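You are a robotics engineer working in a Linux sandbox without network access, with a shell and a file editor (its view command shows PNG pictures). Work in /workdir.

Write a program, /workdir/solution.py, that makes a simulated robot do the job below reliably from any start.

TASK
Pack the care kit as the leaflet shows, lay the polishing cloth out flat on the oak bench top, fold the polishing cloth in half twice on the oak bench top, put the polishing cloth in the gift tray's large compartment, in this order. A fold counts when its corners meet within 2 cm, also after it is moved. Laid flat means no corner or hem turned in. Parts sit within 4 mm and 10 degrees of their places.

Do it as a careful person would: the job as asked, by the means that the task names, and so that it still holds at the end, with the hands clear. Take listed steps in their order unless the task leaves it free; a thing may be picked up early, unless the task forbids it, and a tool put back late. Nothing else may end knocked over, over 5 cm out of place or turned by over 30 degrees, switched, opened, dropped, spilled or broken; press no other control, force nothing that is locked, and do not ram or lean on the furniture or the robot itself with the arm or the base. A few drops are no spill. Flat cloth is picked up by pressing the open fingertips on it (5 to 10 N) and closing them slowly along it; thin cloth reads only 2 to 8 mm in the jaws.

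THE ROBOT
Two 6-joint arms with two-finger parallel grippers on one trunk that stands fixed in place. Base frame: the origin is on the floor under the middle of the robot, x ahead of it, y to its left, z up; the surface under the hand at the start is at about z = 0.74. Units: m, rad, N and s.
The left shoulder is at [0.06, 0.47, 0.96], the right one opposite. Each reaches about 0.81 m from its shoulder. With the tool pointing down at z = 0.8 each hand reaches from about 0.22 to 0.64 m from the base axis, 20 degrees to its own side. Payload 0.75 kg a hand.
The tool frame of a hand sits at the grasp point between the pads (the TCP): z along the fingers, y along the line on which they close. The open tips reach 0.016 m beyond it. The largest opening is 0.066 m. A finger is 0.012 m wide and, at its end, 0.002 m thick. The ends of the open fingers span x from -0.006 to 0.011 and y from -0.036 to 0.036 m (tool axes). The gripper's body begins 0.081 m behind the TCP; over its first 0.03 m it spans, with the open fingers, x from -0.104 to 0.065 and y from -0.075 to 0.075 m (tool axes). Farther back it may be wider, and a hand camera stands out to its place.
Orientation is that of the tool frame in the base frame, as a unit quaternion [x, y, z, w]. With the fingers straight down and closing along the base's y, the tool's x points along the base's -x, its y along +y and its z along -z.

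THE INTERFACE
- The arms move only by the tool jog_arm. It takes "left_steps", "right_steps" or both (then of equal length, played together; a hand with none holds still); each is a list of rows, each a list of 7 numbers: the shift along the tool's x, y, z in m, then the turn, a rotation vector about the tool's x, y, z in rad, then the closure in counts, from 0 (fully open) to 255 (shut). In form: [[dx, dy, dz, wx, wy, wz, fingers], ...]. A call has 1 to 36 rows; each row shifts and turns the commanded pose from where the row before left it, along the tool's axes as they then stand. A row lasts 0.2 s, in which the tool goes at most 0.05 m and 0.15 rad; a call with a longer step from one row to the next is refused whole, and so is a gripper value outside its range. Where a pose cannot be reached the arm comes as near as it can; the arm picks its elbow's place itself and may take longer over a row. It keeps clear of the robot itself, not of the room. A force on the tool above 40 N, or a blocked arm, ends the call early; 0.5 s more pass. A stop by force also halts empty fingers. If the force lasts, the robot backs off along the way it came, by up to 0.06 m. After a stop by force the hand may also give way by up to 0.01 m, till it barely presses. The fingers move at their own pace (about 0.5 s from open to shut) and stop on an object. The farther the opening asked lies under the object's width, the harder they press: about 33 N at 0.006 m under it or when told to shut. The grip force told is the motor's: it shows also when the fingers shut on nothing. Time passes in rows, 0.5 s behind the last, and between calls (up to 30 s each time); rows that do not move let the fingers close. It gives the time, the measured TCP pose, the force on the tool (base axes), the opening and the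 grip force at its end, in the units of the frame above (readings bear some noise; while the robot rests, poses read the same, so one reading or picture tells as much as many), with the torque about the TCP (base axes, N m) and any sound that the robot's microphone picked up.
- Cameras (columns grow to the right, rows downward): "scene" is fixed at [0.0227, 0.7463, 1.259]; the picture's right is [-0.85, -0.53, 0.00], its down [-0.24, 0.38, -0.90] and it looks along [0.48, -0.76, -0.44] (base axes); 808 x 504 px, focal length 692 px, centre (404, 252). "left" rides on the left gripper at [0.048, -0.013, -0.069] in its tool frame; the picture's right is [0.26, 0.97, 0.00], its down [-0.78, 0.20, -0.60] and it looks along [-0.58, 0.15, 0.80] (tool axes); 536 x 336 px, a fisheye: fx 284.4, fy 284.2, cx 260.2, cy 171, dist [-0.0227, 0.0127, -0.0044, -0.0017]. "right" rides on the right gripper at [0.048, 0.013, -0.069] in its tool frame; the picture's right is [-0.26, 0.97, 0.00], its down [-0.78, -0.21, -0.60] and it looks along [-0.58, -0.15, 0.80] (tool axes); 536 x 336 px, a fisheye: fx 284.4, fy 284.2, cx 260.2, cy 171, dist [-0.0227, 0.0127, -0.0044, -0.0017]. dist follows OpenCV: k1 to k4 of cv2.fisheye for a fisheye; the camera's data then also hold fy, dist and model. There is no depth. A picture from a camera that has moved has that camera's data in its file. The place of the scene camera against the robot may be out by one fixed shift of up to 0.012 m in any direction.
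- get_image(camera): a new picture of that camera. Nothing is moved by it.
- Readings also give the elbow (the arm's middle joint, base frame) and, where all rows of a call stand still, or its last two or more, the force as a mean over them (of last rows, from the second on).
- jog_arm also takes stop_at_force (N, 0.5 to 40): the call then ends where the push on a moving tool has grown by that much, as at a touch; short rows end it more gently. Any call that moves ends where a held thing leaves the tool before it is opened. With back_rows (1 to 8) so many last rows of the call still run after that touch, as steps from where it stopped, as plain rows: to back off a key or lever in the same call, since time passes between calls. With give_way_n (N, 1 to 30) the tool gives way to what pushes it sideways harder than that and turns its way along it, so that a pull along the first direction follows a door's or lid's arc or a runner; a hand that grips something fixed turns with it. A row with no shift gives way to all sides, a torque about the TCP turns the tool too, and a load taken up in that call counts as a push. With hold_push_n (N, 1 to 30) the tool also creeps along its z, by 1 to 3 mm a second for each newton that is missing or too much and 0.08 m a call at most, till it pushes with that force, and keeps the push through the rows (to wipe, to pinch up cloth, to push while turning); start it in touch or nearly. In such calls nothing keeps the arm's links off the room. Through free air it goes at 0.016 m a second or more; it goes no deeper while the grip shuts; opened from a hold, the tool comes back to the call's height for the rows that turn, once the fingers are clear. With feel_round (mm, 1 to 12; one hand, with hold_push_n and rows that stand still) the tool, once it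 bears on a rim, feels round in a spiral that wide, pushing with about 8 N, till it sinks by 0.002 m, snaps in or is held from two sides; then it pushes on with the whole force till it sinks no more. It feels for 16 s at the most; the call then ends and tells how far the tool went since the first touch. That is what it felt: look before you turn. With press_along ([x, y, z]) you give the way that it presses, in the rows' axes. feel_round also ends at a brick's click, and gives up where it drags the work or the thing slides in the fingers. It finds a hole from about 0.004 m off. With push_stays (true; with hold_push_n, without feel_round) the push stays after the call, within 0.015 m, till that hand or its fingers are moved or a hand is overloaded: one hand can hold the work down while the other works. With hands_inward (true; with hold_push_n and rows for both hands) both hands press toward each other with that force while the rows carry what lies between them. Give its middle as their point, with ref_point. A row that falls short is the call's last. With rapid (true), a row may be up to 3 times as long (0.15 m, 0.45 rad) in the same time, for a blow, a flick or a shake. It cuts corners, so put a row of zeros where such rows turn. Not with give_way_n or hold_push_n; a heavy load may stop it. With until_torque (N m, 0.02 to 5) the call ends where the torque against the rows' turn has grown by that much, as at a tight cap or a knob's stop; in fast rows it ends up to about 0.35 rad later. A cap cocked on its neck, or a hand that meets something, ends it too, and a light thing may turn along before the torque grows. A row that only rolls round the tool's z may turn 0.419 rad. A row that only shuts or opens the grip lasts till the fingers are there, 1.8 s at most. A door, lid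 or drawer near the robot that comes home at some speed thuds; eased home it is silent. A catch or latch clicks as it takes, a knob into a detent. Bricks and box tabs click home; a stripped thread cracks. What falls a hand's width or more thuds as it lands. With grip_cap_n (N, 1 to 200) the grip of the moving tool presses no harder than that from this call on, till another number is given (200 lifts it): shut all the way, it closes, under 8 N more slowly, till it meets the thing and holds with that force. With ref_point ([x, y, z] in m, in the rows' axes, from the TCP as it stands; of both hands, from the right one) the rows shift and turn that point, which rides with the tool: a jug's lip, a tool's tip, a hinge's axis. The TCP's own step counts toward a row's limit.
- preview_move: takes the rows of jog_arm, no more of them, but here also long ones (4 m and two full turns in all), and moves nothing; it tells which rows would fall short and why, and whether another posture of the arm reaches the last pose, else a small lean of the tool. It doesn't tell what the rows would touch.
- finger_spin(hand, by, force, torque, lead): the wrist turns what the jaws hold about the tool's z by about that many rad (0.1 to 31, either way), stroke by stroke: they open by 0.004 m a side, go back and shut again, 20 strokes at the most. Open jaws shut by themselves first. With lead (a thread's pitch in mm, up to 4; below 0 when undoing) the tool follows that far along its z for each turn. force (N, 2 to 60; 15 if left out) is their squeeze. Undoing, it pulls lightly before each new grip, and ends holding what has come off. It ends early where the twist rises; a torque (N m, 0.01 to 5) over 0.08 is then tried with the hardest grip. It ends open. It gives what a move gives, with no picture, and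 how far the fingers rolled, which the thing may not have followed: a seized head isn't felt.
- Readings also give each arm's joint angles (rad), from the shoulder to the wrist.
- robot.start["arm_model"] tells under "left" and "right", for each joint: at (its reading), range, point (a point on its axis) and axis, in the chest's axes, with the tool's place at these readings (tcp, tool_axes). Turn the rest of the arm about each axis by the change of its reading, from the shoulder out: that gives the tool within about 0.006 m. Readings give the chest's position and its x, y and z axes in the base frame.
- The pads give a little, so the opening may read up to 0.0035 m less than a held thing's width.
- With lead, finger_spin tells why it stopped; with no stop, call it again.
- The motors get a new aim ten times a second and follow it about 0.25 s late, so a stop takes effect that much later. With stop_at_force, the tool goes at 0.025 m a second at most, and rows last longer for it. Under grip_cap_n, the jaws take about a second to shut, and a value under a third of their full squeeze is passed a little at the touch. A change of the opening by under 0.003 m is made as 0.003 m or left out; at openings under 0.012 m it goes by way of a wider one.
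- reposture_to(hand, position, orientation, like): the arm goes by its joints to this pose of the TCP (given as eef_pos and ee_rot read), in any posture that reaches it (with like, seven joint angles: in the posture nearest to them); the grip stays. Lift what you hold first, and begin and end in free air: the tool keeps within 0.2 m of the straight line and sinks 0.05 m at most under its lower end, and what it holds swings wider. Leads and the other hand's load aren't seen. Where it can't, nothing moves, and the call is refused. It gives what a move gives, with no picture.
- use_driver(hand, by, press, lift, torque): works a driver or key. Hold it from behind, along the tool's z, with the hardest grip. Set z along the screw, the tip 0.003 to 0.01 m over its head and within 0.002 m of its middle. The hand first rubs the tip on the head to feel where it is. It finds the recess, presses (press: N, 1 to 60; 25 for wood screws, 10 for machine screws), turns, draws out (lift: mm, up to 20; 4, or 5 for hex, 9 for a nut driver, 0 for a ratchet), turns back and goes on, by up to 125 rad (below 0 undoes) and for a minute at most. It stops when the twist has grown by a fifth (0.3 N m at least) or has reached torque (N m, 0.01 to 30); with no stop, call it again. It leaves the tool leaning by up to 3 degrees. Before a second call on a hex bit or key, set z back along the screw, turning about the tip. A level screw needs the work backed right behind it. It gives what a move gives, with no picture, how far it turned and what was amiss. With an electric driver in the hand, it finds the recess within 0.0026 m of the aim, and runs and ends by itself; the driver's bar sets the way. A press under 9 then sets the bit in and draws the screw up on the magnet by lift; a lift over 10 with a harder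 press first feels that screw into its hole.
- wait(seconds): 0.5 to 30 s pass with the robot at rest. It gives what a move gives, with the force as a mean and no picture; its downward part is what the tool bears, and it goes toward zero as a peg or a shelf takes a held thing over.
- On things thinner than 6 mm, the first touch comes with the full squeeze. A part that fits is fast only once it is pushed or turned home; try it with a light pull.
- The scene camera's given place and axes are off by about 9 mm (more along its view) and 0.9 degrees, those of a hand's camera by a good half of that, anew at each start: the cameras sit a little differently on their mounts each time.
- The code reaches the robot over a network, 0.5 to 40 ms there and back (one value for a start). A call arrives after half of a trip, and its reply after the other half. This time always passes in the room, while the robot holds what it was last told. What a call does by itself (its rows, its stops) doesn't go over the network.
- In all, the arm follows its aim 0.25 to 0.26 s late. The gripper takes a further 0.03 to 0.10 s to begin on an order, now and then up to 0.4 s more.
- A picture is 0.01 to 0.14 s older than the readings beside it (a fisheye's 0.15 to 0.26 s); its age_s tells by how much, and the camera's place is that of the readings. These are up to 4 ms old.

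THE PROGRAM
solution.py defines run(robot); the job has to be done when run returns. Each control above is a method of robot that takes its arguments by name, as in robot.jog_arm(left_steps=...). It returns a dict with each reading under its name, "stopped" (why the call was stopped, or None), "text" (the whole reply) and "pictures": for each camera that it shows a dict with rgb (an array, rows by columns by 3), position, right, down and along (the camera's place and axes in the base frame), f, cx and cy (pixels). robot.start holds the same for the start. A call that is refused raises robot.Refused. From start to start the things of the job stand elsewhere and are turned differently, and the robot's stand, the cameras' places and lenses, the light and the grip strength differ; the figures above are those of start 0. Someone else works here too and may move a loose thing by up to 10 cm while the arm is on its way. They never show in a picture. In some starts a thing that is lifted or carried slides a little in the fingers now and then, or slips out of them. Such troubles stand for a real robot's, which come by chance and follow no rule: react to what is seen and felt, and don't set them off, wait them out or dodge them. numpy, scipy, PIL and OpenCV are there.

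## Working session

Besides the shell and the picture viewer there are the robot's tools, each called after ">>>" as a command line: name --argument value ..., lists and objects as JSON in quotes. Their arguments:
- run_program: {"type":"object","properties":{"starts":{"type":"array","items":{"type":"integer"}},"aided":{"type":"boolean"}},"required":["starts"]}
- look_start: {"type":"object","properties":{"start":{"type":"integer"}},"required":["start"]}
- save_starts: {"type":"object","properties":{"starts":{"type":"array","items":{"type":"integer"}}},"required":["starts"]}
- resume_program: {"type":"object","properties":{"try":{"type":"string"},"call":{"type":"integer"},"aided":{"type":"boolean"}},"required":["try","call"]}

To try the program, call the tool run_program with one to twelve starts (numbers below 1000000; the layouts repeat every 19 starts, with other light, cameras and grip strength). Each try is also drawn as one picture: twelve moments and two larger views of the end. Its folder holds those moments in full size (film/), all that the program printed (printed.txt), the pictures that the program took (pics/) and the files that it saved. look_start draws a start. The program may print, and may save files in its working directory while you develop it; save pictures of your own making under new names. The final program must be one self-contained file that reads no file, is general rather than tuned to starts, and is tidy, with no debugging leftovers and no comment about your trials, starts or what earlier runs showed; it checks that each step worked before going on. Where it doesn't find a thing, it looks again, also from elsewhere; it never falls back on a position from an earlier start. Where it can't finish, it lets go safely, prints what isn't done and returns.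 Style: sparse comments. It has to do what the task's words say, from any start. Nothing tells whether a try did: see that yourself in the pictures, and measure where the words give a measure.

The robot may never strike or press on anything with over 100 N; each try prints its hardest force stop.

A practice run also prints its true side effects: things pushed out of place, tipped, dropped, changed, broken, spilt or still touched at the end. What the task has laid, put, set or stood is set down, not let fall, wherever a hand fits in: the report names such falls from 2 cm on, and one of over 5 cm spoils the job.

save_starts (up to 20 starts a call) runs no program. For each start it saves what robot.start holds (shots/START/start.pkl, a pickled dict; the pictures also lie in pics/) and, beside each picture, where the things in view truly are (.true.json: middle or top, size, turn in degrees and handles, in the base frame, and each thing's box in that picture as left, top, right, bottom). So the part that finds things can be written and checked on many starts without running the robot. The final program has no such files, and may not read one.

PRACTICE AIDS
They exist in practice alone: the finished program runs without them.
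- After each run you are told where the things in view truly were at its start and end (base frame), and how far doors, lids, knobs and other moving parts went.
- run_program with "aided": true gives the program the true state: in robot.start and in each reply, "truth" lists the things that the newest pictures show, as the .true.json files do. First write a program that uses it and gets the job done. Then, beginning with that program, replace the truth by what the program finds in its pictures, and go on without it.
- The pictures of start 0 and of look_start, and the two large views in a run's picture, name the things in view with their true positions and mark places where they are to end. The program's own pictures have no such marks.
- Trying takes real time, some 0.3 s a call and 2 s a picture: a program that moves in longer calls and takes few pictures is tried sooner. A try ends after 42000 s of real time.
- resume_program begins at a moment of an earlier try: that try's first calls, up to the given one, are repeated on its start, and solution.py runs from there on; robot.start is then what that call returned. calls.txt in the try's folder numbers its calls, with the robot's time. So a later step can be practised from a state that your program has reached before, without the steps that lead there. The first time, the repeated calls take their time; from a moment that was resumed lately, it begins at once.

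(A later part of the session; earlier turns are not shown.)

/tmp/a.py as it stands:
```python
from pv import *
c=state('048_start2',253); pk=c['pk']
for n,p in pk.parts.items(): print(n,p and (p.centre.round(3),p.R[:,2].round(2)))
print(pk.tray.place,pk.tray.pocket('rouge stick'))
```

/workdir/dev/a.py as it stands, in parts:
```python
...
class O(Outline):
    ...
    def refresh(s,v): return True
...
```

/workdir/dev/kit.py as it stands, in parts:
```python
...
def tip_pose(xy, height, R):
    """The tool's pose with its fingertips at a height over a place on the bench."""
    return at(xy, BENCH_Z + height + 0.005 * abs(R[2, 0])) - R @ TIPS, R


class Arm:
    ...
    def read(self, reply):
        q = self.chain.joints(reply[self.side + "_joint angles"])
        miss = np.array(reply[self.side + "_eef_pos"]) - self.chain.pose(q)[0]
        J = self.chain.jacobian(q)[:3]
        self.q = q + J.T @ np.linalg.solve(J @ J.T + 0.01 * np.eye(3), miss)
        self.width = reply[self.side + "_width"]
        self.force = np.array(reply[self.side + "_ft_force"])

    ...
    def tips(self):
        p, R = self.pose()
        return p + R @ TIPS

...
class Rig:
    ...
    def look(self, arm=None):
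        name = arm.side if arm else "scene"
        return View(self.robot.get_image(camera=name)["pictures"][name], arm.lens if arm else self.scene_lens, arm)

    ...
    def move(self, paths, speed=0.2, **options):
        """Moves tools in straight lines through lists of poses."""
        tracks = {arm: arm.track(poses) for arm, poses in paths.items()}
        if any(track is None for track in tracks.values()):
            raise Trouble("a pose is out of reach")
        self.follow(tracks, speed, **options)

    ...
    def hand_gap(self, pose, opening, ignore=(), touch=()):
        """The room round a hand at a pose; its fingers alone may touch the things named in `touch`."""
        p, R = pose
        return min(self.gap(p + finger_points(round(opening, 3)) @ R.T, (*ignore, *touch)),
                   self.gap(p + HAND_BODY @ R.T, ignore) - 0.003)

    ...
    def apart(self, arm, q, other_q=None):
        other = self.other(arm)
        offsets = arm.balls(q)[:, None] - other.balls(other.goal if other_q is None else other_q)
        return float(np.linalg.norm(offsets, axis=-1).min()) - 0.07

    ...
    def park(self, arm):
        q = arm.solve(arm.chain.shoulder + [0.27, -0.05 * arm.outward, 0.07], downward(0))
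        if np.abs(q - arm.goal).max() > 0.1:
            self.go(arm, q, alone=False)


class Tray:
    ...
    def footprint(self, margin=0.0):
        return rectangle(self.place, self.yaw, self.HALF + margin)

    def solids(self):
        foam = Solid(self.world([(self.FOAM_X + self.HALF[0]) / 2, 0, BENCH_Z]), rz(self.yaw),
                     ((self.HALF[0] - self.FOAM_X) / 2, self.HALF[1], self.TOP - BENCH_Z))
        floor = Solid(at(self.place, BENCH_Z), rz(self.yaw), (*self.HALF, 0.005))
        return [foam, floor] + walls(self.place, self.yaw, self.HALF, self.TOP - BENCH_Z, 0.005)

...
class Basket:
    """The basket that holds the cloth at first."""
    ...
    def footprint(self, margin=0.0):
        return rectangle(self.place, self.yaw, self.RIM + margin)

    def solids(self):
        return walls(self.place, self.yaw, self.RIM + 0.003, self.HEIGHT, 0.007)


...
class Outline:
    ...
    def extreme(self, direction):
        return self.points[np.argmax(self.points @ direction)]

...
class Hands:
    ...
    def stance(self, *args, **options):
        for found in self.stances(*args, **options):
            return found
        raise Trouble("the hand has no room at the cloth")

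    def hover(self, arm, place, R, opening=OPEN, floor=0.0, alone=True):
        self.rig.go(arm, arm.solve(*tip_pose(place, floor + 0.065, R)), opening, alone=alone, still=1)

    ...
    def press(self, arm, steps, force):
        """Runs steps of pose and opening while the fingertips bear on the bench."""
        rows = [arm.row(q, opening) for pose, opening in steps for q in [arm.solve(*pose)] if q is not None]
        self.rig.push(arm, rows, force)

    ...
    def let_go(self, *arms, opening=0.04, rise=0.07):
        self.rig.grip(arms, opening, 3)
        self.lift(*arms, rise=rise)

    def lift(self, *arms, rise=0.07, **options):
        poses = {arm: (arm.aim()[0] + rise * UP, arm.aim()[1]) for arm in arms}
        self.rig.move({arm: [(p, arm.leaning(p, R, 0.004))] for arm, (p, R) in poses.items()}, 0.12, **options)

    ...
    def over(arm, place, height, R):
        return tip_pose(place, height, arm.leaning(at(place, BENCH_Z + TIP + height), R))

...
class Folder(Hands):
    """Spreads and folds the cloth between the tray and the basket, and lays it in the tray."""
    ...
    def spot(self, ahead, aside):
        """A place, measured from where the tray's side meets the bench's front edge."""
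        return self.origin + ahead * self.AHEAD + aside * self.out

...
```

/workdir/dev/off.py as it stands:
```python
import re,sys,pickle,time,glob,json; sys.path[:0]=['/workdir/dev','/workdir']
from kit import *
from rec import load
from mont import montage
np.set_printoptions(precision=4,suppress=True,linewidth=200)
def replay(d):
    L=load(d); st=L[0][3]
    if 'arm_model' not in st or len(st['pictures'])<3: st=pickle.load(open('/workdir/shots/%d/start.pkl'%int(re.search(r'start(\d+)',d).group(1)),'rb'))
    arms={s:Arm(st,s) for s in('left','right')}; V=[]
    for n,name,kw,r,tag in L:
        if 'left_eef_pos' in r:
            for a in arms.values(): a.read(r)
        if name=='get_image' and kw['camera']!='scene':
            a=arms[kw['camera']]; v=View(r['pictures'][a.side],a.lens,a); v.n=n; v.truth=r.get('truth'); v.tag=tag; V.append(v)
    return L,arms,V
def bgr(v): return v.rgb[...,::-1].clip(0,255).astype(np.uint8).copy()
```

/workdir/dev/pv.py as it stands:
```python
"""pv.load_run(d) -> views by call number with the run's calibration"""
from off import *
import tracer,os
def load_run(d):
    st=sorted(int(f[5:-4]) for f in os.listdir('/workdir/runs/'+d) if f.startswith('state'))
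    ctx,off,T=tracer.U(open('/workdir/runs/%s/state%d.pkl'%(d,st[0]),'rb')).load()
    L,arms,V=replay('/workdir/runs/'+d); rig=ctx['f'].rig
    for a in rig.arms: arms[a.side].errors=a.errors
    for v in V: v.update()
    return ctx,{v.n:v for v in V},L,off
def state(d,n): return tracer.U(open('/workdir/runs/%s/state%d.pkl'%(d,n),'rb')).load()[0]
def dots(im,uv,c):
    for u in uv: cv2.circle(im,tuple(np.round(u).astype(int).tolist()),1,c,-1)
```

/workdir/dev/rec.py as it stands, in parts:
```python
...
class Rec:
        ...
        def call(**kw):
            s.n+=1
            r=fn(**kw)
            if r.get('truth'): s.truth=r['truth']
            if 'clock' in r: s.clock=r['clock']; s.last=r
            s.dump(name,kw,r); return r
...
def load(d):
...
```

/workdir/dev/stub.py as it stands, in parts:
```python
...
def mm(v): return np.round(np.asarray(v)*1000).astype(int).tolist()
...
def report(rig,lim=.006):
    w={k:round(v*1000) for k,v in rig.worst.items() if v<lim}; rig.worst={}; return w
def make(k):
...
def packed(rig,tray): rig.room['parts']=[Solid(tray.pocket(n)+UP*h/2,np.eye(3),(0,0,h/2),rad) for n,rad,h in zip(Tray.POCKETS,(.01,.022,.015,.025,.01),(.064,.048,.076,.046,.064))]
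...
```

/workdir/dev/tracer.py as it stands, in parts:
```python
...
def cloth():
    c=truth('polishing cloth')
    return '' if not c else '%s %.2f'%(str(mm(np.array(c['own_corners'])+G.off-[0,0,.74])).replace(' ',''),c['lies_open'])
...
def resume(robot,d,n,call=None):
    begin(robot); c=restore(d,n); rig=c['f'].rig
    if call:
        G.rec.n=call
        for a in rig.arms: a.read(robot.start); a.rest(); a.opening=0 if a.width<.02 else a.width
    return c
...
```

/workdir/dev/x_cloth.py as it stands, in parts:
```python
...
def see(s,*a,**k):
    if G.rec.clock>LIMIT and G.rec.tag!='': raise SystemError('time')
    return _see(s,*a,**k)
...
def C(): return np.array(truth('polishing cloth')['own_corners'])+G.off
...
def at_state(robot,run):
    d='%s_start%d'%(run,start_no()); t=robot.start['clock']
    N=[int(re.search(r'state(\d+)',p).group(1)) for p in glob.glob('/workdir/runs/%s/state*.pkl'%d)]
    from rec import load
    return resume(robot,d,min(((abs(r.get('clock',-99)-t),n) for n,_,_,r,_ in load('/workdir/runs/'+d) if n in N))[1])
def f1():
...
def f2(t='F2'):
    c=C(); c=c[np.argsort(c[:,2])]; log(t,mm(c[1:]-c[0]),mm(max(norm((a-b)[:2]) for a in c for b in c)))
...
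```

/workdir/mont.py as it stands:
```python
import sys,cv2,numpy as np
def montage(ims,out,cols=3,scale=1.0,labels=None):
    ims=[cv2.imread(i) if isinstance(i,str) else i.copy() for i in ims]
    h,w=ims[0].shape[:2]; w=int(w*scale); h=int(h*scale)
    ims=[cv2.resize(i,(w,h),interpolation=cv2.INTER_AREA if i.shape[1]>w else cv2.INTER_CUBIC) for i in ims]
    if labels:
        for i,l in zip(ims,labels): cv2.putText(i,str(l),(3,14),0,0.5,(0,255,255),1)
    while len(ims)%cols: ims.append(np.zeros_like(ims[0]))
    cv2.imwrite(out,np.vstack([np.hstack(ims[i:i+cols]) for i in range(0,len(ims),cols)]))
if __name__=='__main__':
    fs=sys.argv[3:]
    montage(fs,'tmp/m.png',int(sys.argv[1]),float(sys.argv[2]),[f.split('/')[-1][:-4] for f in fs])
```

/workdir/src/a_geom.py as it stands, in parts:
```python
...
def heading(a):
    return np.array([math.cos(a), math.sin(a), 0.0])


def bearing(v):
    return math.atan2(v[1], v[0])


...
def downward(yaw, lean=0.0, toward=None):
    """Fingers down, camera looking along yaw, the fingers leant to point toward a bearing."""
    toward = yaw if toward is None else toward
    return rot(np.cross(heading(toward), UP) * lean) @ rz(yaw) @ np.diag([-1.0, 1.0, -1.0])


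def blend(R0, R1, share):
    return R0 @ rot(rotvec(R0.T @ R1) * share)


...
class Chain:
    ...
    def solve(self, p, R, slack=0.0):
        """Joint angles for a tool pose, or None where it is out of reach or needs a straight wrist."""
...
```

View /workdir/tmp/m.png

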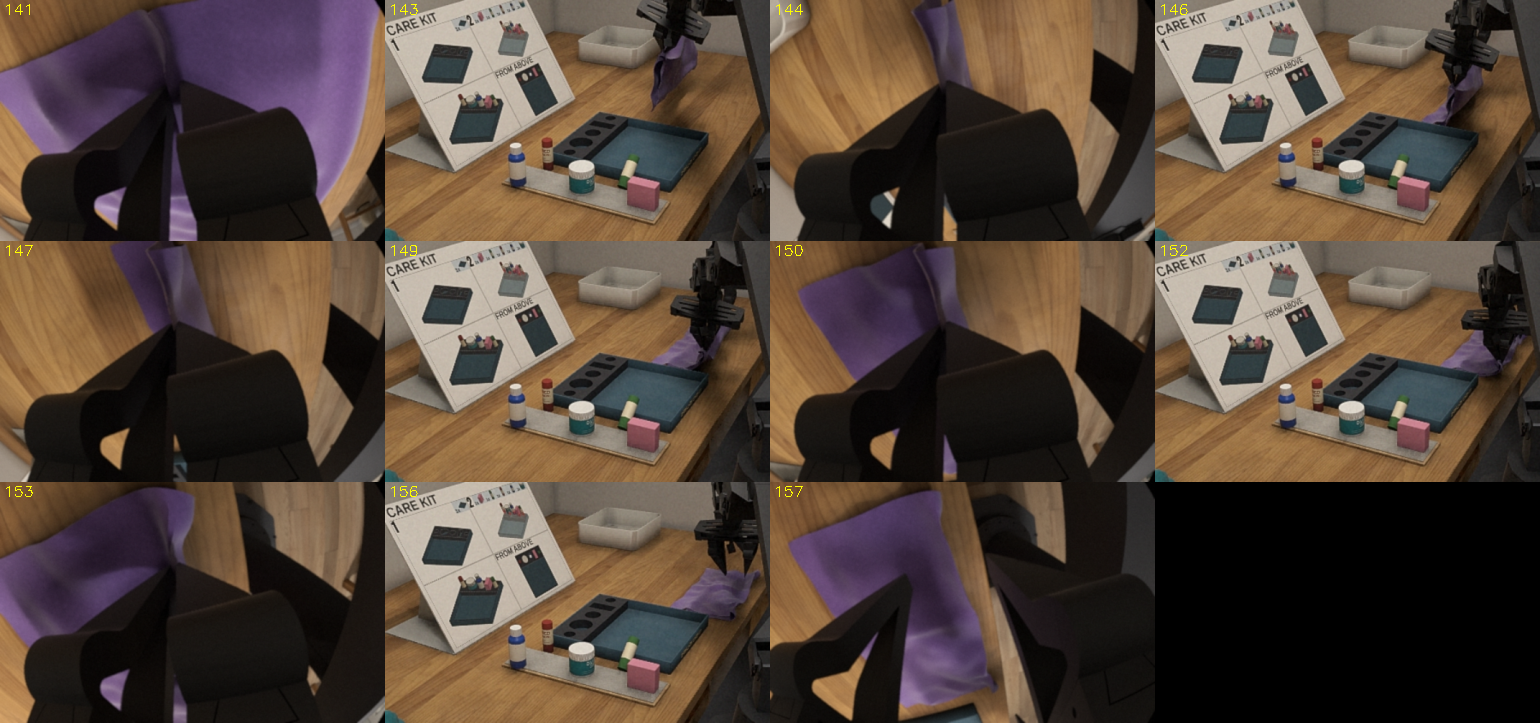

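```bash
cd /workdir/dev; cat stub.py a.py ed.py; sed -n 1,157p ../src/a_geom.py | grep -A8 -E "^def (downward|swing|blend|heading|at|ry)\b" | grep -v '^--$' | grep -v '^$'; for k in 10 12 14 15 16 3 6 8 13 17 18; do echo -n "$k:"; grep -B1 -m1 " spread@" ../runs/081_start$k/log.txt | head -1 | grep -o "see@[0-9]*" | tr '\n' ' '; done
```

```text
"""kinematic stand-in: make(k) -> rig,tray,bench,basket ; moves are perfect, problems are printed"""
from off import *
def mm(v): return np.round(np.asarray(v)*1000).astype(int).tolist()
def play(s,rows,trust=0,**o):
    for a in rows: a.q=a.goal.copy(); a.width=a.opening or .003
    s.rows=getattr(s,'rows',0)+len(next(iter(rows.values())))
Rig.play=play
_f=Rig.follow
def follow(s,tracks,*a,**k):
    n=len(next(iter(tracks.values())))
    T={x:np.array([x.goal]+list(tracks.get(x,[x.goal]*n))) for x in s.arms}
    if n==1: T={x:np.linspace(t[0],t[1],10) for x,t in T.items()}
    g=min(s.apart(s.left,p,q) for p,q in list(zip(T[s.left],T[s.right]))[::2]); s.worst['apart']=min(s.worst.get('apart',1),g)
    for arm in tracks:
        pts=np.vstack([p+np.vstack([finger_points(round(arm.width,3)),HAND_BODY])@R.T for p,R in map(arm.pose,T[arm][::2])])
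        for nm,so in s.room.items():
            if nm!='bench' and so: s.worst[nm]=min(s.worst.get(nm,1),min(x.gaps(pts).min() for x in so))
        s.worst['pitch']=min(s.worst.get('pitch',9),np.abs(T[arm][:,4]).min()/10)
    return _f(s,tracks,*a,**k)
Rig.follow=follow
_t=Arm.track
def track(s,poses,q=None,pieces=12):
    r=_t(s,poses,q,pieces)
    if r is None:
        i=next(i for i in range(len(poses)) if _t(s,poses[:i+1],q,pieces) is None); pre=_t(s,poses[:i],q,pieces)
        Arm.why=(s.side,i,mm(poses[i][0]),'from',(pre[-1] if pre else s.goal).round(2),'to',s.solve(*poses[i]))
    return r
Arm.track=track
def report(rig,lim=.006):
    w={k:round(v*1000) for k,v in rig.worst.items() if v<lim}; rig.worst={}; return w
def make(k):
    class R:
        Refused=KeyError
        start=pickle.load(open('/workdir/shots/%d/start.pkl'%k,'rb'))
    rig=Rig(R); rig.worst={}
    E,pl,T=pickle.load(open('/workdir/tmp/cal%d.pkl'%k,'rb')); bench,basket=pickle.load(open('/workdir/tmp/bench%d.pkl'%k,'rb'))
    for a in rig.arms: a.errors=E[a.side]
    tray=Tray(pl); rig.room.update(bench.solids,tray=tray.solids(),basket=basket.solids()); rig.T=T
    return rig,tray,bench,basket
def packed(rig,tray): rig.room['parts']=[Solid(tray.pocket(n)+UP*h/2,np.eye(3),(0,0,h/2),rad) for n,rad,h in zip(Tray.POCKETS,(.01,.022,.015,.025,.01),(.064,.048,.076,.046,.064))]
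def put(arm,pose,opening=0.):
    arm.q=arm.solve(*pose); arm.rest(); arm.opening=opening; arm.width=opening or .003
from stub import *
class O(Outline):
    def __init__(s,c,half,yaw=0):
        s.z=.742; s.blur=np.zeros(s.PLAN.shape,np.float32); s.trace(s.PLAN.fill(rectangle(c,yaw,np.array(half)))); s.hidden=[]
    def refresh(s,v): return True
    def slide(s,v,way,d,far): return lambda p:p-way*(.09+.245-bench.front if far>.1 else .01)
for k in (0,6,3):
    rig,tray,bench,basket=make(k); packed(rig,tray); rig.look=lambda a=None:None
    f=Folder(rig,tray,bench,basket,-1); f.basket=Basket(f.spot(.47,.45),0.); rig.room['basket']=f.basket.solids()
    flat=lambda yaw=0:O(f.home,(.137,.137),yaw); f.see=lambda *a:(rig.park(f.helper),flat())[1]
    for name,fn in dict(unroll=lambda:f.unroll(flat()),lay=lambda:f.open_out(flat()),f1=lambda:f.first_fold(flat()),f1b=lambda:f.first_fold(flat(.09)),f1c=lambda:f.first_fold(flat(-.09)),
        f2=lambda:f.second_fold(O(f.spot(.14,.185),(.07,.137))),stow=lambda:f.stow(O(f.spot(.14,.25),(.07,.07)))).items():
        try: rig.park(f.helper); rig.park(f.main); fn(); print(k,name,report(rig))
        except Trouble as e: print(k,name,e,getattr(Arm,'why',''))
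"""ed.sub(file,old,new); ed.fn(file,name,new_source) replaces a def (method or function)"""
import re,glob
def path(f): return glob.glob('/workdir/src/%s_*.py'%f)[0] if len(f)==1 else f
def sub(f,a,b):
    p=path(f); s=open(p).read(); assert s.count(a)==1,(s.count(a),a); open(p,'w').write(s.replace(a,b))
def fn(f,name,new):
    p=path(f); L=open(p).read().split('\n')
    I=[i for i,l in enumerate(L) if re.match(r'\s*(def|class) %s\b'%name,l)]; assert len(I)==1,(name,I); i=I[0]
    ind=len(L[i])-len(L[i].lstrip()); j=i+1
    while j<len(L) and (not L[j].strip() or len(L[j])-len(L[j].lstrip())>ind): j+=1
    while not L[j-1].strip(): j-=1
    while L[i-1].strip().startswith('@'): i-=1
    new=new.strip('\n').split('\n') if new.strip() else []
    if not new:
        while not L[i-1].strip(): i-=1
    open(p,'w').write('\n'.join(L[:i]+new+L[j:]))
def ry(a):
    c, s = math.cos(a), math.sin(a)
    return np.array([[c, 0, s], [0, 1, 0], [-s, 0, c]])
def rz(a):
    c, s = math.cos(a), math.sin(a)
    return np.array([[c, -s, 0], [s, c, 0], [0, 0, 1]])
def heading(a):
    return np.array([math.cos(a), math.sin(a), 0.0])
def bearing(v):
    return math.atan2(v[1], v[0])
def at(xy, z):
    return np.array([xy[0], xy[1], z], float)
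def angle(a, b):
    return math.acos(float(np.clip(unit(a) @ unit(b), -1, 1)))
def swing(a, b):
    """The smallest rotation that takes direction a to direction b."""
    return rot(unit(np.cross(a, b)) * angle(a, b))
def downward(yaw, lean=0.0, toward=None):
    """Fingers down, camera looking along yaw, the fingers leant to point toward a bearing."""
    toward = yaw if toward is None else toward
    return rot(np.cross(heading(toward), UP) * lean) @ rz(yaw) @ np.diag([-1.0, 1.0, -1.0])
def blend(R0, R1, share):
    return R0 @ rot(rotvec(R0.T @ R1) * share)
class Solid:
    """A box, rounded about its z axis by a radius; with no width of its own it is a cylinder."""
    def __init__(self, centre, R, half, radius=0.0):
        self.centre, self.R, self.half, self.radius = np.array(centre, float), R, np.array(half, float), radius
10:see@112 12:see@160 14:see@186 15:see@179 16:see@128 3:see@187 6:see@110 8:see@138 13:see@134 17:see@119 18:see@220 
```

```bash
cd /workdir/dev; cat > k1.py <<'E'
from stub import *
for k in (0,6):
    rig,tray,bench,basket=make(k); packed(rig,tray)
    f=Folder(rig,tray,bench,basket,-1); rig.room['basket']=[Basket(f.spot(.47,.45),0.).solids()][0]
    print(k,'origin',mm(f.origin),mm(tray.footprint()))
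    L,Rr=f.helper,f.main
    for ahead,aside in((.158,.085),(.158,.1),(.13,.1)):
      for span in (.09,.1):
        c=f.spot(ahead,aside); out=[]
        for yl,yr in itertools.product((-1,1),(-1,1)):
            for ll in np.arange(0,.9,.05):
                P=tip_pose(c-span/2*f.out,0,downward(yl*math.pi/2,ll,-math.pi/2)); ql=L.solve(*P,.006)
                if ql is None or ql[4]<.12: continue
                for lr in np.arange(0,.9,.05):
                    Q=tip_pose(c+span/2*f.out,0,downward(yr*math.pi/2,lr,math.pi/2)); qr=Rr.solve(*Q,.006)
                    if qr is not None and rig.apart(L,ql,qr)>.012:
                        out.append((yl,yr,round(float(ll),2),round(float(lr),2),mm(rig.hand_gap(P,.04,touch=('bench',))),round(float(ql[5]),1),round(float(qr[5]),1))); break
                else: continue
                break
        print(ahead,aside,span,out)
E
python3 k1.py
```

```text
0 origin [260, -24, 0] [[309, -24], [563, -23], [562, 197], [308, 196]]
0.158 0.085 0.09 [(-1, -1, 0.35, 0.5, 17, 0.7, 1.4), (-1, 1, 0.35, 0.75, 17, 0.7, -2.3), (1, -1, 0.3, 0.45, 14, -2.4, 1.5), (1, 1, 0.3, 0.5, 14, -2.4, -1.8)]
0.158 0.085 0.1 [(-1, -1, 0.3, 0.5, 14, 0.7, 1.3), (-1, 1, 0.3, 0.7, 14, 0.7, -2.2), (1, -1, 0.3, 0.35, 10, -2.4, 1.7), (1, 1, 0.3, 0.45, 10, -2.4, -1.6)]
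0.158 0.1 0.09 [(-1, -1, 0.45, 0.35, 25, 0.8, 1.7), (-1, 1, 0.45, 0.65, 25, 0.8, -2.1), (1, -1, 0.4, 0.35, 21, -2.4, 1.7), (1, 1, 0.4, 0.45, 21, -2.4, -1.7)]
0.158 0.1 0.1 [(-1, -1, 0.4, 0.35, 23, 0.8, 1.7), (-1, 1, 0.4, 0.6, 23, 0.8, -2.0), (1, -1, 0.35, 0.3, 19, -2.4, 1.8), (1, 1, 0.35, 0.4, 19, -2.4, -1.6)]
0.13 0.1 0.09 [(-1, -1, 0.3, 0.6, 32, 0.6, 1.0), (-1, 1, 0.3, 0.8, 32, 0.6, -2.5), (1, -1, 0.3, 0.45, 26, -2.5, 1.4), (1, 1, 0.3, 0.5, 26, -2.5, -1.9)]
0.13 0.1 0.1 [(-1, -1, 0.3, 0.5, 27, 0.7, 1.2), (-1, 1, 0.3, 0.7, 27, 0.7, -2.3), (1, -1, 0.25, 0.4, 24, -2.5, 1.5), (1, 1, 0.25, 0.45, 24, -2.5, -1.7)]
6 origin [248, -25, 0] [[252, -25], [506, -24], [505, 196], [251, 195]]
0.158 0.085 0.09 [(-1, -1, 0.3, 0.6, 13, 0.7, 1.1), (-1, 1, 0.3, 0.8, 13, 0.7, -2.4), (1, -1, 0.25, 0.5, 7, -2.5, 1.3), (1, 1, 0.25, 0.5, 7, -2.5, -1.8)]
0.158 0.085 0.1 [(-1, -1, 0.3, 0.5, 8, 0.7, 1.3), (-1, 1, 0.3, 0.7, 8, 0.7, -2.2), (1, -1, 0.25, 0.4, 4, -2.5, 1.6), (1, 1, 0.25, 0.45, 4, -2.5, -1.7)]
0.158 0.1 0.09 [(-1, -1, 0.4, 0.45, 14, 0.7, 1.4), (-1, 1, 0.4, 0.7, 14, 0.7, -2.3), (1, -1, 0.35, 0.4, 15, -2.4, 1.5), (1, 1, 0.35, 0.45, 15, -2.4, -1.7)]
0.158 0.1 0.1 [(-1, -1, 0.35, 0.4, 16, 0.7, 1.5), (-1, 1, 0.35, 0.65, 16, 0.7, -2.2), (1, -1, 0.35, 0.3, 10, -2.4, 1.8), (1, 1, 0.35, 0.4, 10, -2.4, -1.6)]
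0.13 0.1 0.09 [(-1, -1, 0.3, 0.6, 26, 0.6, 1.0), (-1, 1, 0.3, 0.8, 26, 0.6, -2.5), (1, -1, 0.25, 0.5, 26, -2.5, 1.2), (1, 1, 0.25, 0.5, 26, -2.5, -1.9)]
0.13 0.1 0.1 [(-1, -1, 0.25, 0.6, 27, 0.6, 0.9), (-1, 1, 0.25, 0.75, 27, 0.6, -2.5), (1, -1, 0.25, 0.4, 23, -2.5, 1.5), (1, 1, 0.25, 0.45, 23, -2.5, -1.8)]
```

```bash
cd /workdir/dev; cat > mid.py <<'E'
def take_line(f,o,inset,opening,force,sym=True):
    rig,L,Rr=f.rig,f.helper,f.main
    way=heading(o.yaw()); along=np.cross(UP,way)*f.side; reach=o.extreme(way)@way-o.centre@way
    def mid(s):
        wide=(o.extreme(along)-o.centre)@along
        p=o.hem(o.centre+s*wide*along,s*along)-s*inset*along
        return (o.hem(p+reach*way,way)+o.hem(p-reach*way,-way))/2
    _,RL=f.stance(L,[mid(-1)],[bearing(along)],opening)
    RL=max([RL,downward(bearing(along),.35)],key=lambda R:R[2,2])
    def ok(R):
        Q=[(L.solve(*tip_pose(mid(-1),h,RL)),Rr.solve(*tip_pose(mid(1),h,R))) for h in (0,.065)]
        return all(q is not None and rig.apart(L,p,q)>.018 for p in [Q[0][0],Q[1][0]] for q in [Q[0][1],Q[1][1]])
    RR=next(R for lean in np.arange(0,.9,.05) for R in [downward(bearing(along),-lean)] if ok(R))
    R={L:RL,Rr:RR}; S={L:-1,Rr:1}
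    rig.park(Rr)
    for a in R: f.hover(a,mid(S[a]),R[a],.05,alone=False)
    before=[mid(-1),mid(1)]
    for a in R: o.refresh(rig.look(a))
    P={a:mid(S[a]) for a in R}; log('mid',mm(before),mm(list(P.values())),RL[:,2].round(2),RR[:,2].round(2),cloth())
    rig.move({a:[tip_pose(P[a],h,R[a]) for h in (.05,.016)] for a in R},.08,opening=opening,trust=1)
    rig.move({a:[tip_pose(P[a],.003,R[a])] for a in R},.04,trust=0)
    def still(a): f.press(a,[(a.aim(),opening)]*4,force)
    def shut(a):
        widths=[opening]*2+list(np.linspace(opening,0,2+round(opening/.0055)))+[0,0]
        f.press(a,[(a.aim(),w) for w in widths],force); a.opening=0.
    still(Rr)
    for a in R:
        shut(a); rig.look(a); log('shut',a.side,'%.1f'%(a.width*1000),mm(a.tips()-P[a]-[0,0,.74]),cloth())
    f.lift(L,Rr,rise=.02,still=2); log('held',L.width,Rr.width)
    return way,along
def drape(f,end,turn,travel=.18,lean=.3,steps=False):
    """end: the middle of the spine at the end"""
    rig,L,Rr=f.rig,f.helper,f.main
    a,b=at(L.tips(),0),at(Rr.tips(),0); c=(a+b)/2; half={L:a-c,Rr:b-c}; R0={x:x.aim()[1] for x in half}
    pull=-rz(turn)@f.AHEAD*(1 if turn==0 else -1) if 0 else (-f.AHEAD if turn==0 else -f.out)
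    start=end-travel*pull
    def pose(x,place,h,t=1,l=0):
        R=R0[x] if turn==0 else blend(R0[x],downward(bearing(-R0[x][:,0])),t)
        return f.over(x,place+rz(t*turn)@half[x],h,rot(np.cross(UP,pull)*l*lean)@rz(t*turn)@R)
    def go(marks,**k):
        rig.move({x:[pose(x,*m) for m in marks] for x in half},.1,**k)
        if steps: pic('scene','right')
    go([(c,.09,0)],still=2)
    go([(c,.15,0)]+[(c+t*(start-c),.16,t) for t in (.25,.5,.75,1)],still=5)
    path=[(start+s*travel*pull,h,1,l) for s,h,l in ((0,.135,0),(.17,.112,0),(.42,.072,.2),(.67,.04,.6),(.88,.022,1),(1,.014,1))]
    if steps: go(path[:2]); go(path[2:4]); go(path[4:])
    else: go(path)
    f.let_go(L,Rr,opening=.025); f.last_seen=end-.07*pull
E
cat > k2.py <<'E'
exec(open('a.py').read().split('for k in')[0]); exec(open('mid.py').read())
log=lambda *a:None; cloth=lambda:''
for k in (0,6):
    rig,tray,bench,basket=make(k); packed(rig,tray); rig.look=lambda a=None:None
    f=Folder(rig,tray,bench,basket,-1); f.basket=Basket(f.spot(.47,.45),0.); rig.room['basket']=f.basket.solids()
    for name,fn in dict(t1=lambda:take_line(f,O(f.home,(.137,.137)),.02,.04,5),d1=lambda:drape(f,f.spot(.158,.035),math.pi/2),
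      t2=lambda:take_line(f,O(f.spot(.158,.1),(.137,.069)),.018,.045,10),d2=lambda:drape(f,f.spot(.02,.1),0),t3=lambda:take_line(f,O(f.home,(.137,.137)),.02,.04,5),d3=lambda:drape(f,f.spot(.02,.175),0)).items():
        try:
            if name[0]=='t': rig.park(f.helper); rig.park(f.main)
            fn(); print(k,name,report(rig,.012),[a.aim()[1][:,2].round(2) for a in rig.arms])
        except Trouble as e: print(k,name,e,getattr(Arm,'why',''))
E
python3 k2.py
```

```text
0 t1 {} [array([ 0.  , -0.56, -0.83]), array([ 0., -0., -1.])]
0 d1 {'tray': 8} [array([ 0.  , -0.3 , -0.96]), array([ 0.31, -0.03, -0.95])]
0 t2 {} [array([ 0.  , -0.39, -0.92]), array([-0.  ,  0.48, -0.88])]
0 d2 {'trunk': 7} [array([ 0.27, -0.39, -0.88]), array([ 0.26,  0.48, -0.84])]
0 t3 {} [array([ 0.  , -0.56, -0.83]), array([ 0., -0., -1.])]
0 d3 a pose is out of reach ('right', 4, [296, -320, 777], 'from', array([ 0.54,  0.21,  2.35, -0.19,  0.48,  2.29]), 'to', array([ 0.691 ,  0.1878,  2.5891, -1.1739,  0.2539, -2.8592]))
6 t1 {} [array([ 0.  , -0.48, -0.88]), array([ 0., -0., -1.])]
6 d1 {'tray': 8} [array([ 0.  , -0.3 , -0.96]), array([ 0.26, -0.06, -0.96])]
6 t2 {} [array([ 0.  , -0.39, -0.92]), array([ 0.  ,  0.48, -0.88])]
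6 d2 {'trunk': -3, 'pitch': 10} [array([ 0.27, -0.39, -0.88]), array([ 0.26,  0.48, -0.84])]
6 t3 {'pitch': 11} [array([ 0.  , -0.48, -0.88]), array([ 0., -0., -1.])]
6 d3 a pose is out of reach ('right', 4, [284, -321, 777], 'from', array([ 0.56,  0.19,  2.39, -0.22,  0.43,  2.33]), 'to', array([ 0.7229,  0.1745,  2.608 , -1.1036,  0.231 , -2.9088]))
```

```bash
cd /workdir/dev; cat > x_m.py <<'E'
exec(open('/workdir/dev/x_cloth.py').read().split('#MAIN')[0]); exec(open('/workdir/dev/mid.py').read())
def pairs(t):
    c=C(); b=min(([c[0]-c[1],c[3]-c[2]],[c[0]-c[3],c[1]-c[2]]),key=lambda r:max(map(norm,r))); log(t,mm(b))
@guarded
def run(robot):
    f=at_state(robot,'081')['f']; rig=f.rig
    o=f.see()
    take_line(f,o,.02,.04,5); drape(f,f.spot(.158,.038),math.pi/2,steps=True)
    o=f.see(.25); pairs('F1')
    take_line(f,o,.018,.045,10); drape(f,f.spot(.03,.105),0,lean=.15,steps=True)
    o=f.see(.2); f2()
E
cp x_m.py ../solution.py; sed -i 's/rig.park(f.helper); rig.park(f.main)/&/; s/f.spot(.02,.1),0)/f.spot(.03,.1),0,lean=.15)/; s/f.spot(.02,.175),0)/f.spot(.03,.175),0,lean=.15)/' k2.py; python3 k2.py | grep " d"; python3 -c "
import py_compile; py_compile.compile('/workdir/solution.py')"
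```

```text
0 d1 {'tray': 8} [array([ 0.  , -0.3 , -0.96]), array([ 0.31, -0.03, -0.95])]
0 d2 {} [array([ 0.14, -0.39, -0.91]), array([ 0.13,  0.48, -0.87])]
0 d3 {} [array([ 0.12, -0.56, -0.82]), array([ 0.15, -0.  , -0.99])]
6 d1 {'tray': 8} [array([ 0.  , -0.3 , -0.96]), array([ 0.26, -0.06, -0.96])]
6 d2 {} [array([ 0.14, -0.39, -0.91]), array([ 0.13,  0.48, -0.87])]
6 d3 {} [array([ 0.13, -0.48, -0.87]), array([ 0.15, -0.  , -0.99])]
```

>>> resume_program --try "081_start10" --call 112 --aided true

```text
start 10: the program crashed; ended at 227 s after 0 calls; force stops 0; side effects: care basket was pushed out of place; picture: runs/082_start10/film.png
truly, at the start (base frame, m): silver dip jar middle [0.447, 0.243, 0.772], turned -78.0 degrees; gem wash bottle middle [0.627, 0.261, 0.756], turned 88.0 degrees; rouge stick middle [0.301, 0.342, 0.75], turned 0.0 degrees; polish stick middle [0.315, 0.206, 0.77], turned 113.0 degrees; buffing block middle [0.326, 0.265, 0.771], turned -90.0 degrees; polishing cloth middle [0.592, -0.406, 0.759], its own corners [[0.633, -0.285, 0.781], [0.475, -0.374, 0.745], [0.54, -0.52, 0.745], [0.694, -0.422, 0.747]], 40% lying open; oak bench top top [0.645, 0.085, 0.74], turned -90.0 degrees; gift tray's large compartment top [0.396, 0.085, 0.745], turned -90.0 degrees; care goods board middle [0.44, 0.265, 0.744], turned -90.0 degrees; gift tray middle [0.43, 0.085, 0.753], turned -90.0 degrees
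truly, at the end (base frame, m): silver dip jar middle [0.447, 0.243, 0.772], turned -78.0 degrees; gem wash bottle middle [0.627, 0.261, 0.756], turned 88.0 degrees; rouge stick middle [0.301, 0.342, 0.75], turned 0.0 degrees; polish stick middle [0.315, 0.206, 0.77], turned 113.0 degrees; buffing block middle [0.326, 0.265, 0.771], turned -90.0 degrees; polishing cloth middle [0.423, -0.208, 0.742], its own corners [[0.566, -0.35, 0.741], [0.555, -0.087, 0.749], [0.291, -0.077, 0.755], [0.291, -0.347, 0.75]], 98% lying open; oak bench top top [0.645, 0.085, 0.74], turned -90.0 degrees; gift tray's large compartment top [0.396, 0.085, 0.745], turned -90.0 degrees; care goods board middle [0.44, 0.265, 0.744], turned -90.0 degrees; gift tray middle [0.43, 0.085, 0.753], turned -90.0 degrees; teal t-shirt middle [0.627, 0.63, 0.766], its own corners (two of the hem, then the upper outer ends) [[0.604, 0.685, 0.746], [0.651, 0.66, 0.742], [0.593, 0.621, 0.741], [0.773, 0.632, 0.747]], the middle of its top edge [0.665, 0.591, 0.742], 20% lying open
Traceback (most recent call last):
  File "/workdir/dev/tracer.py", line 73, in run
    try: fn(robot)
         ~~^^^^^^^
  File "solution.py", line 6, in run
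    f=at_state(robot,'081')['f']; rig=f.rig
      ~~~~~~~~^^^^^^^^^^^^^
  File "<string>", line 24, in at_state
  File "/workdir/dev/rec.py", line 23, in load
    with open(p,'rb') as f:
         ~~~~^^^^^^^^
FileNotFoundError: [Errno 2] No such file or directory: '/workdir/runs/081_start10/log.pkl'

During handling of the above exception, another exception occurred:

Traceback (most recent call last):
  File "/workdir/dev/tracer.py", line 75, in run
    log('EXC',repr(ex),[(f.name,f.lineno) for f in traceback.extract_tb(ex.__traceback__) if f.name!='g'][1:])
    ~~~^^^^^^^^^^^^^^^^^^^^^^^^^^^^^^^^^^^^^^^^^^^^^^^^^^^^^^^^^^^^^^^^^^^^^^^^^^^^^^^^^^^^^^^^^^^^^^^^^^^^^^^
  File "/workdir/dev/tracer.py", line 9, in log
    def log(*a): print('%4d %4d'%(G.rec.n,G.rec.clock),' '*G.depth,*a,file=G.f,flush=True)
                                  ^^^^^^^
AttributeError: 'NoneType' object has no attribute 'n'
```

```bash
cd /workdir/dev; sed -n 110,114p ../runs/081_start10/calls.txt; python3 - <<'E'
s=open('x_cloth.py').read()
s=s.replace("""    from rec import load
    return resume(robot,d,min(((abs(r.get('clock',-99)-t),n) for n,_,_,r,_ in load('/workdir/runs/'+d) if n in N))[1])""",
"""    T=[(int(l.split()[0]),int(l.split()[1])) for l in open('/workdir/runs/%s/log.txt'%d)]
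    return resume(robot,d,min((abs(c-t),n) for n,c in T if n in N)[1])""")
open('x_cloth.py','w').write(s)
E
grep -E "^ 112 " ../runs/081_start10/log.txt | cut -c1-60; ls ../runs/081_start10/state112.pkl
```

```text
110 223.1 s jog_arm
111 225.4 s jog_arm
112 227.0 s jog_arm
113 229.5 s jog_arm
114 229.6 s get_image
 112  227   tow@107   w30.2/12.0 [[572,-354,1],[561,-91,9],[
../runs/081_start10/state112.pkl
```

>>> resume_program --try "081_start10" --call 112 --aided true

```text
start 10: the program ran to its end; ended at 369 s after 84 calls; force stops 0; side effects: care basket was pushed out of place; picture: runs/083_start10/film.png
truly, at the start (base frame, m): silver dip jar middle [0.447, 0.243, 0.772], turned -78.0 degrees; gem wash bottle middle [0.627, 0.261, 0.756], turned 88.0 degrees; rouge stick middle [0.301, 0.342, 0.75], turned 0.0 degrees; polish stick middle [0.315, 0.206, 0.77], turned 113.0 degrees; buffing block middle [0.326, 0.265, 0.771], turned -90.0 degrees; polishing cloth middle [0.592, -0.406, 0.759], its own corners [[0.633, -0.285, 0.781], [0.475, -0.374, 0.745], [0.54, -0.52, 0.745], [0.694, -0.422, 0.747]], 40% lying open; oak bench top top [0.645, 0.085, 0.74], turned -90.0 degrees; gift tray's large compartment top [0.396, 0.085, 0.745], turned -90.0 degrees; care goods board middle [0.44, 0.265, 0.744], turned -90.0 degrees; gift tray middle [0.43, 0.085, 0.753], turned -90.0 degrees
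truly, at the end (base frame, m): silver dip jar middle [0.447, 0.243, 0.772], turned -78.0 degrees; gem wash bottle middle [0.627, 0.261, 0.756], turned 88.0 degrees; rouge stick middle [0.301, 0.342, 0.75], turned 0.0 degrees; polish stick middle [0.315, 0.206, 0.77], turned 113.0 degrees; buffing block middle [0.326, 0.265, 0.771], turned -90.0 degrees; polishing cloth middle [0.352, -0.098, 0.751], its own corners [[0.474, -0.069, 0.741], [0.343, -0.06, 0.741], [0.4, -0.176, 0.741], [0.408, -0.198, 0.748]], 34% lying open; oak bench top top [0.645, 0.085, 0.74], turned -90.0 degrees; gift tray's large compartment top [0.396, 0.085, 0.745], turned -90.0 degrees; gift tray middle [0.43, 0.085, 0.753], turned -90.0 degrees; care goods board middle [0.44, 0.265, 0.744], turned -90.0 degrees; care kit leaflet middle [0.75, 0.059, 0.873], turned -93.0 degrees; teal t-shirt middle [0.627, 0.63, 0.766], its own corners (two of the hem, then the upper outer ends) [[0.604, 0.685, 0.746], [0.651, 0.66, 0.742], [0.593, 0.621, 0.741], [0.773, 0.632, 0.747]], the middle of its top edge [0.665, 0.591, 0.742], 20% lying open
```

```bash
cd /workdir/dev; cut -c1-190 ../runs/083_start10/log.txt
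```

```text
 120  239  see@112  share 0.94 c[424, -211] short 14  w30.2/65.8 [[572,-354,1],[561,-91,9],[297,-81,15],[297,-351,10]] 0.98
 125  250  mid [[427, -92, 0], [424, -326, 0]] [[428, -92, 0], [423, -326, 0]] [-0.   -0.56 -0.83] [ 0.  0. -1.] [[572,-354,1],[561,-91,9],[297,-81,15],[297,-351,10]] 0.98
 130  260  shut left 1.9 [7, -5, 9] [[573,-350,1],[547,-83,9],[315,-74,15],[296,-345,9]] 0.94
 132  268  shut right 2.9 [0, 1, 4] [[555,-359,1],[547,-89,9],[313,-77,13],[313,-350,9]] 0.88
 133  269  held 0.0019 0.0026
 136  271  pic [426, -88, 85] [423, -326, 92] [[497,-356,1],[500,-92,9],[347,-86,12],[366,-352,8]] 0.53
 139  278  pic [299, -244, 160] [531, -252, 154] [[560,-245,24],[296,-227,39],[288,-268,40],[553,-263,31]] 0.10
 142  280  pic [298, -214, 113] [532, -221, 109] [[561,-235,1],[296,-219,1],[288,-247,12],[555,-250,4]] 0.20
 145  282  pic [297, -125, 41] [532, -130, 39] [[558,-232,2],[292,-212,1],[286,-232,20],[552,-244,10]] 0.44
 148  284  pic [296, -65, 14] [531, -72, 12] [[558,-191,2],[292,-176,1],[285,-188,19],[555,-191,11]] 0.49
 159  304  see@150  share 0.48 c[411, -127] short 76  w25.2/65.5 [[557,-191,1],[291,-176,1],[286,-188,20],[554,-192,11]] 0.50
 159  304  F1 [[3, 1, -10], [5, 12, -19]]
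 164  315  mid [[411, -80, 0], [414, -180, 0]] [[411, -80, 0], [411, -181, 0]] [-0.01 -0.39 -0.92] [ 0.02  0.48 -0.88] [[557,-191,1],[291,-176,1],[286,-188,20],[554,-192,11]] 0.50
 169  325  shut left 2.2 [7, -11, 9] [[559,-194,1],[298,-164,1],[290,-176,19],[555,-187,11]] 0.47
 171  336  shut right 2.6 [8, 5, 7] [[563,-189,1],[311,-176,1],[305,-191,18],[546,-193,9]] 0.45
 172  337  held 0.0022 0.0026
 175  339  pic [409, -80, 78] [408, -180, 89] [[529,-175,3],[335,-166,1],[340,-197,11],[486,-201,8]] 0.37
 178  342  pic [465, -86, 157] [464, -184, 159] [[487,-115,3],[407,-64,1],[444,-180,37],[476,-202,32]] 0.15
 181  344  pic [438, -87, 115] [437, -183, 114] [[489,-117,1],[395,-59,1],[436,-169,1],[470,-196,8]] 0.19
 184  347  pic [347, -85, 37] [348, -181, 45] [[489,-117,1],[383,-64,1],[446,-178,1],[459,-201,8]] 0.29
 187  349  pic [288, -88, 17] [288, -183, 16] [[479,-72,1],[348,-64,1],[405,-179,1],[414,-201,7]] 0.32
 196  368  see@189  share 0.37 c[356, -108] short 116  w24.7/65.5 [[480,-73,1],[349,-64,1],[406,-180,1],[414,-202,8]] 0.34
 196  368  F2 [[-131, 9, 0], [-74, -107, 0], [-66, -129, 7]] 153
```

```bash
cd /workdir/dev; cat > pp.py <<'E'
"""pp.py run cols scale call.. : pictures by call number (scene cropped)"""
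from off import *
ims=[];lab=[]
for d in sorted(glob.glob('/workdir/runs/'+sys.argv[1].replace('_','_start'))):
  L=load(d)
  for n,name,kw,r,tag in L:
    if name=='get_image' and str(n) in sys.argv[4:]:
        for c,p in r['pictures'].items():
            im=p['rgb'][...,::-1]
            im=cv2.resize(im[60:250,430:733],(536,336)) if c=='scene' else im
            ims.append((255*(im/255)**.75).astype(np.uint8)); lab.append('%s:%d'%(d.split('start')[1],n))
montage(ims,'/workdir/tmp/m.png',int(sys.argv[2]),float(sys.argv[3]),lab)
E
python3 pp.py 083_10 4 .72 138 142 145 148 155 169 171 175 177 178 184 193
```

```text
(no output)
```

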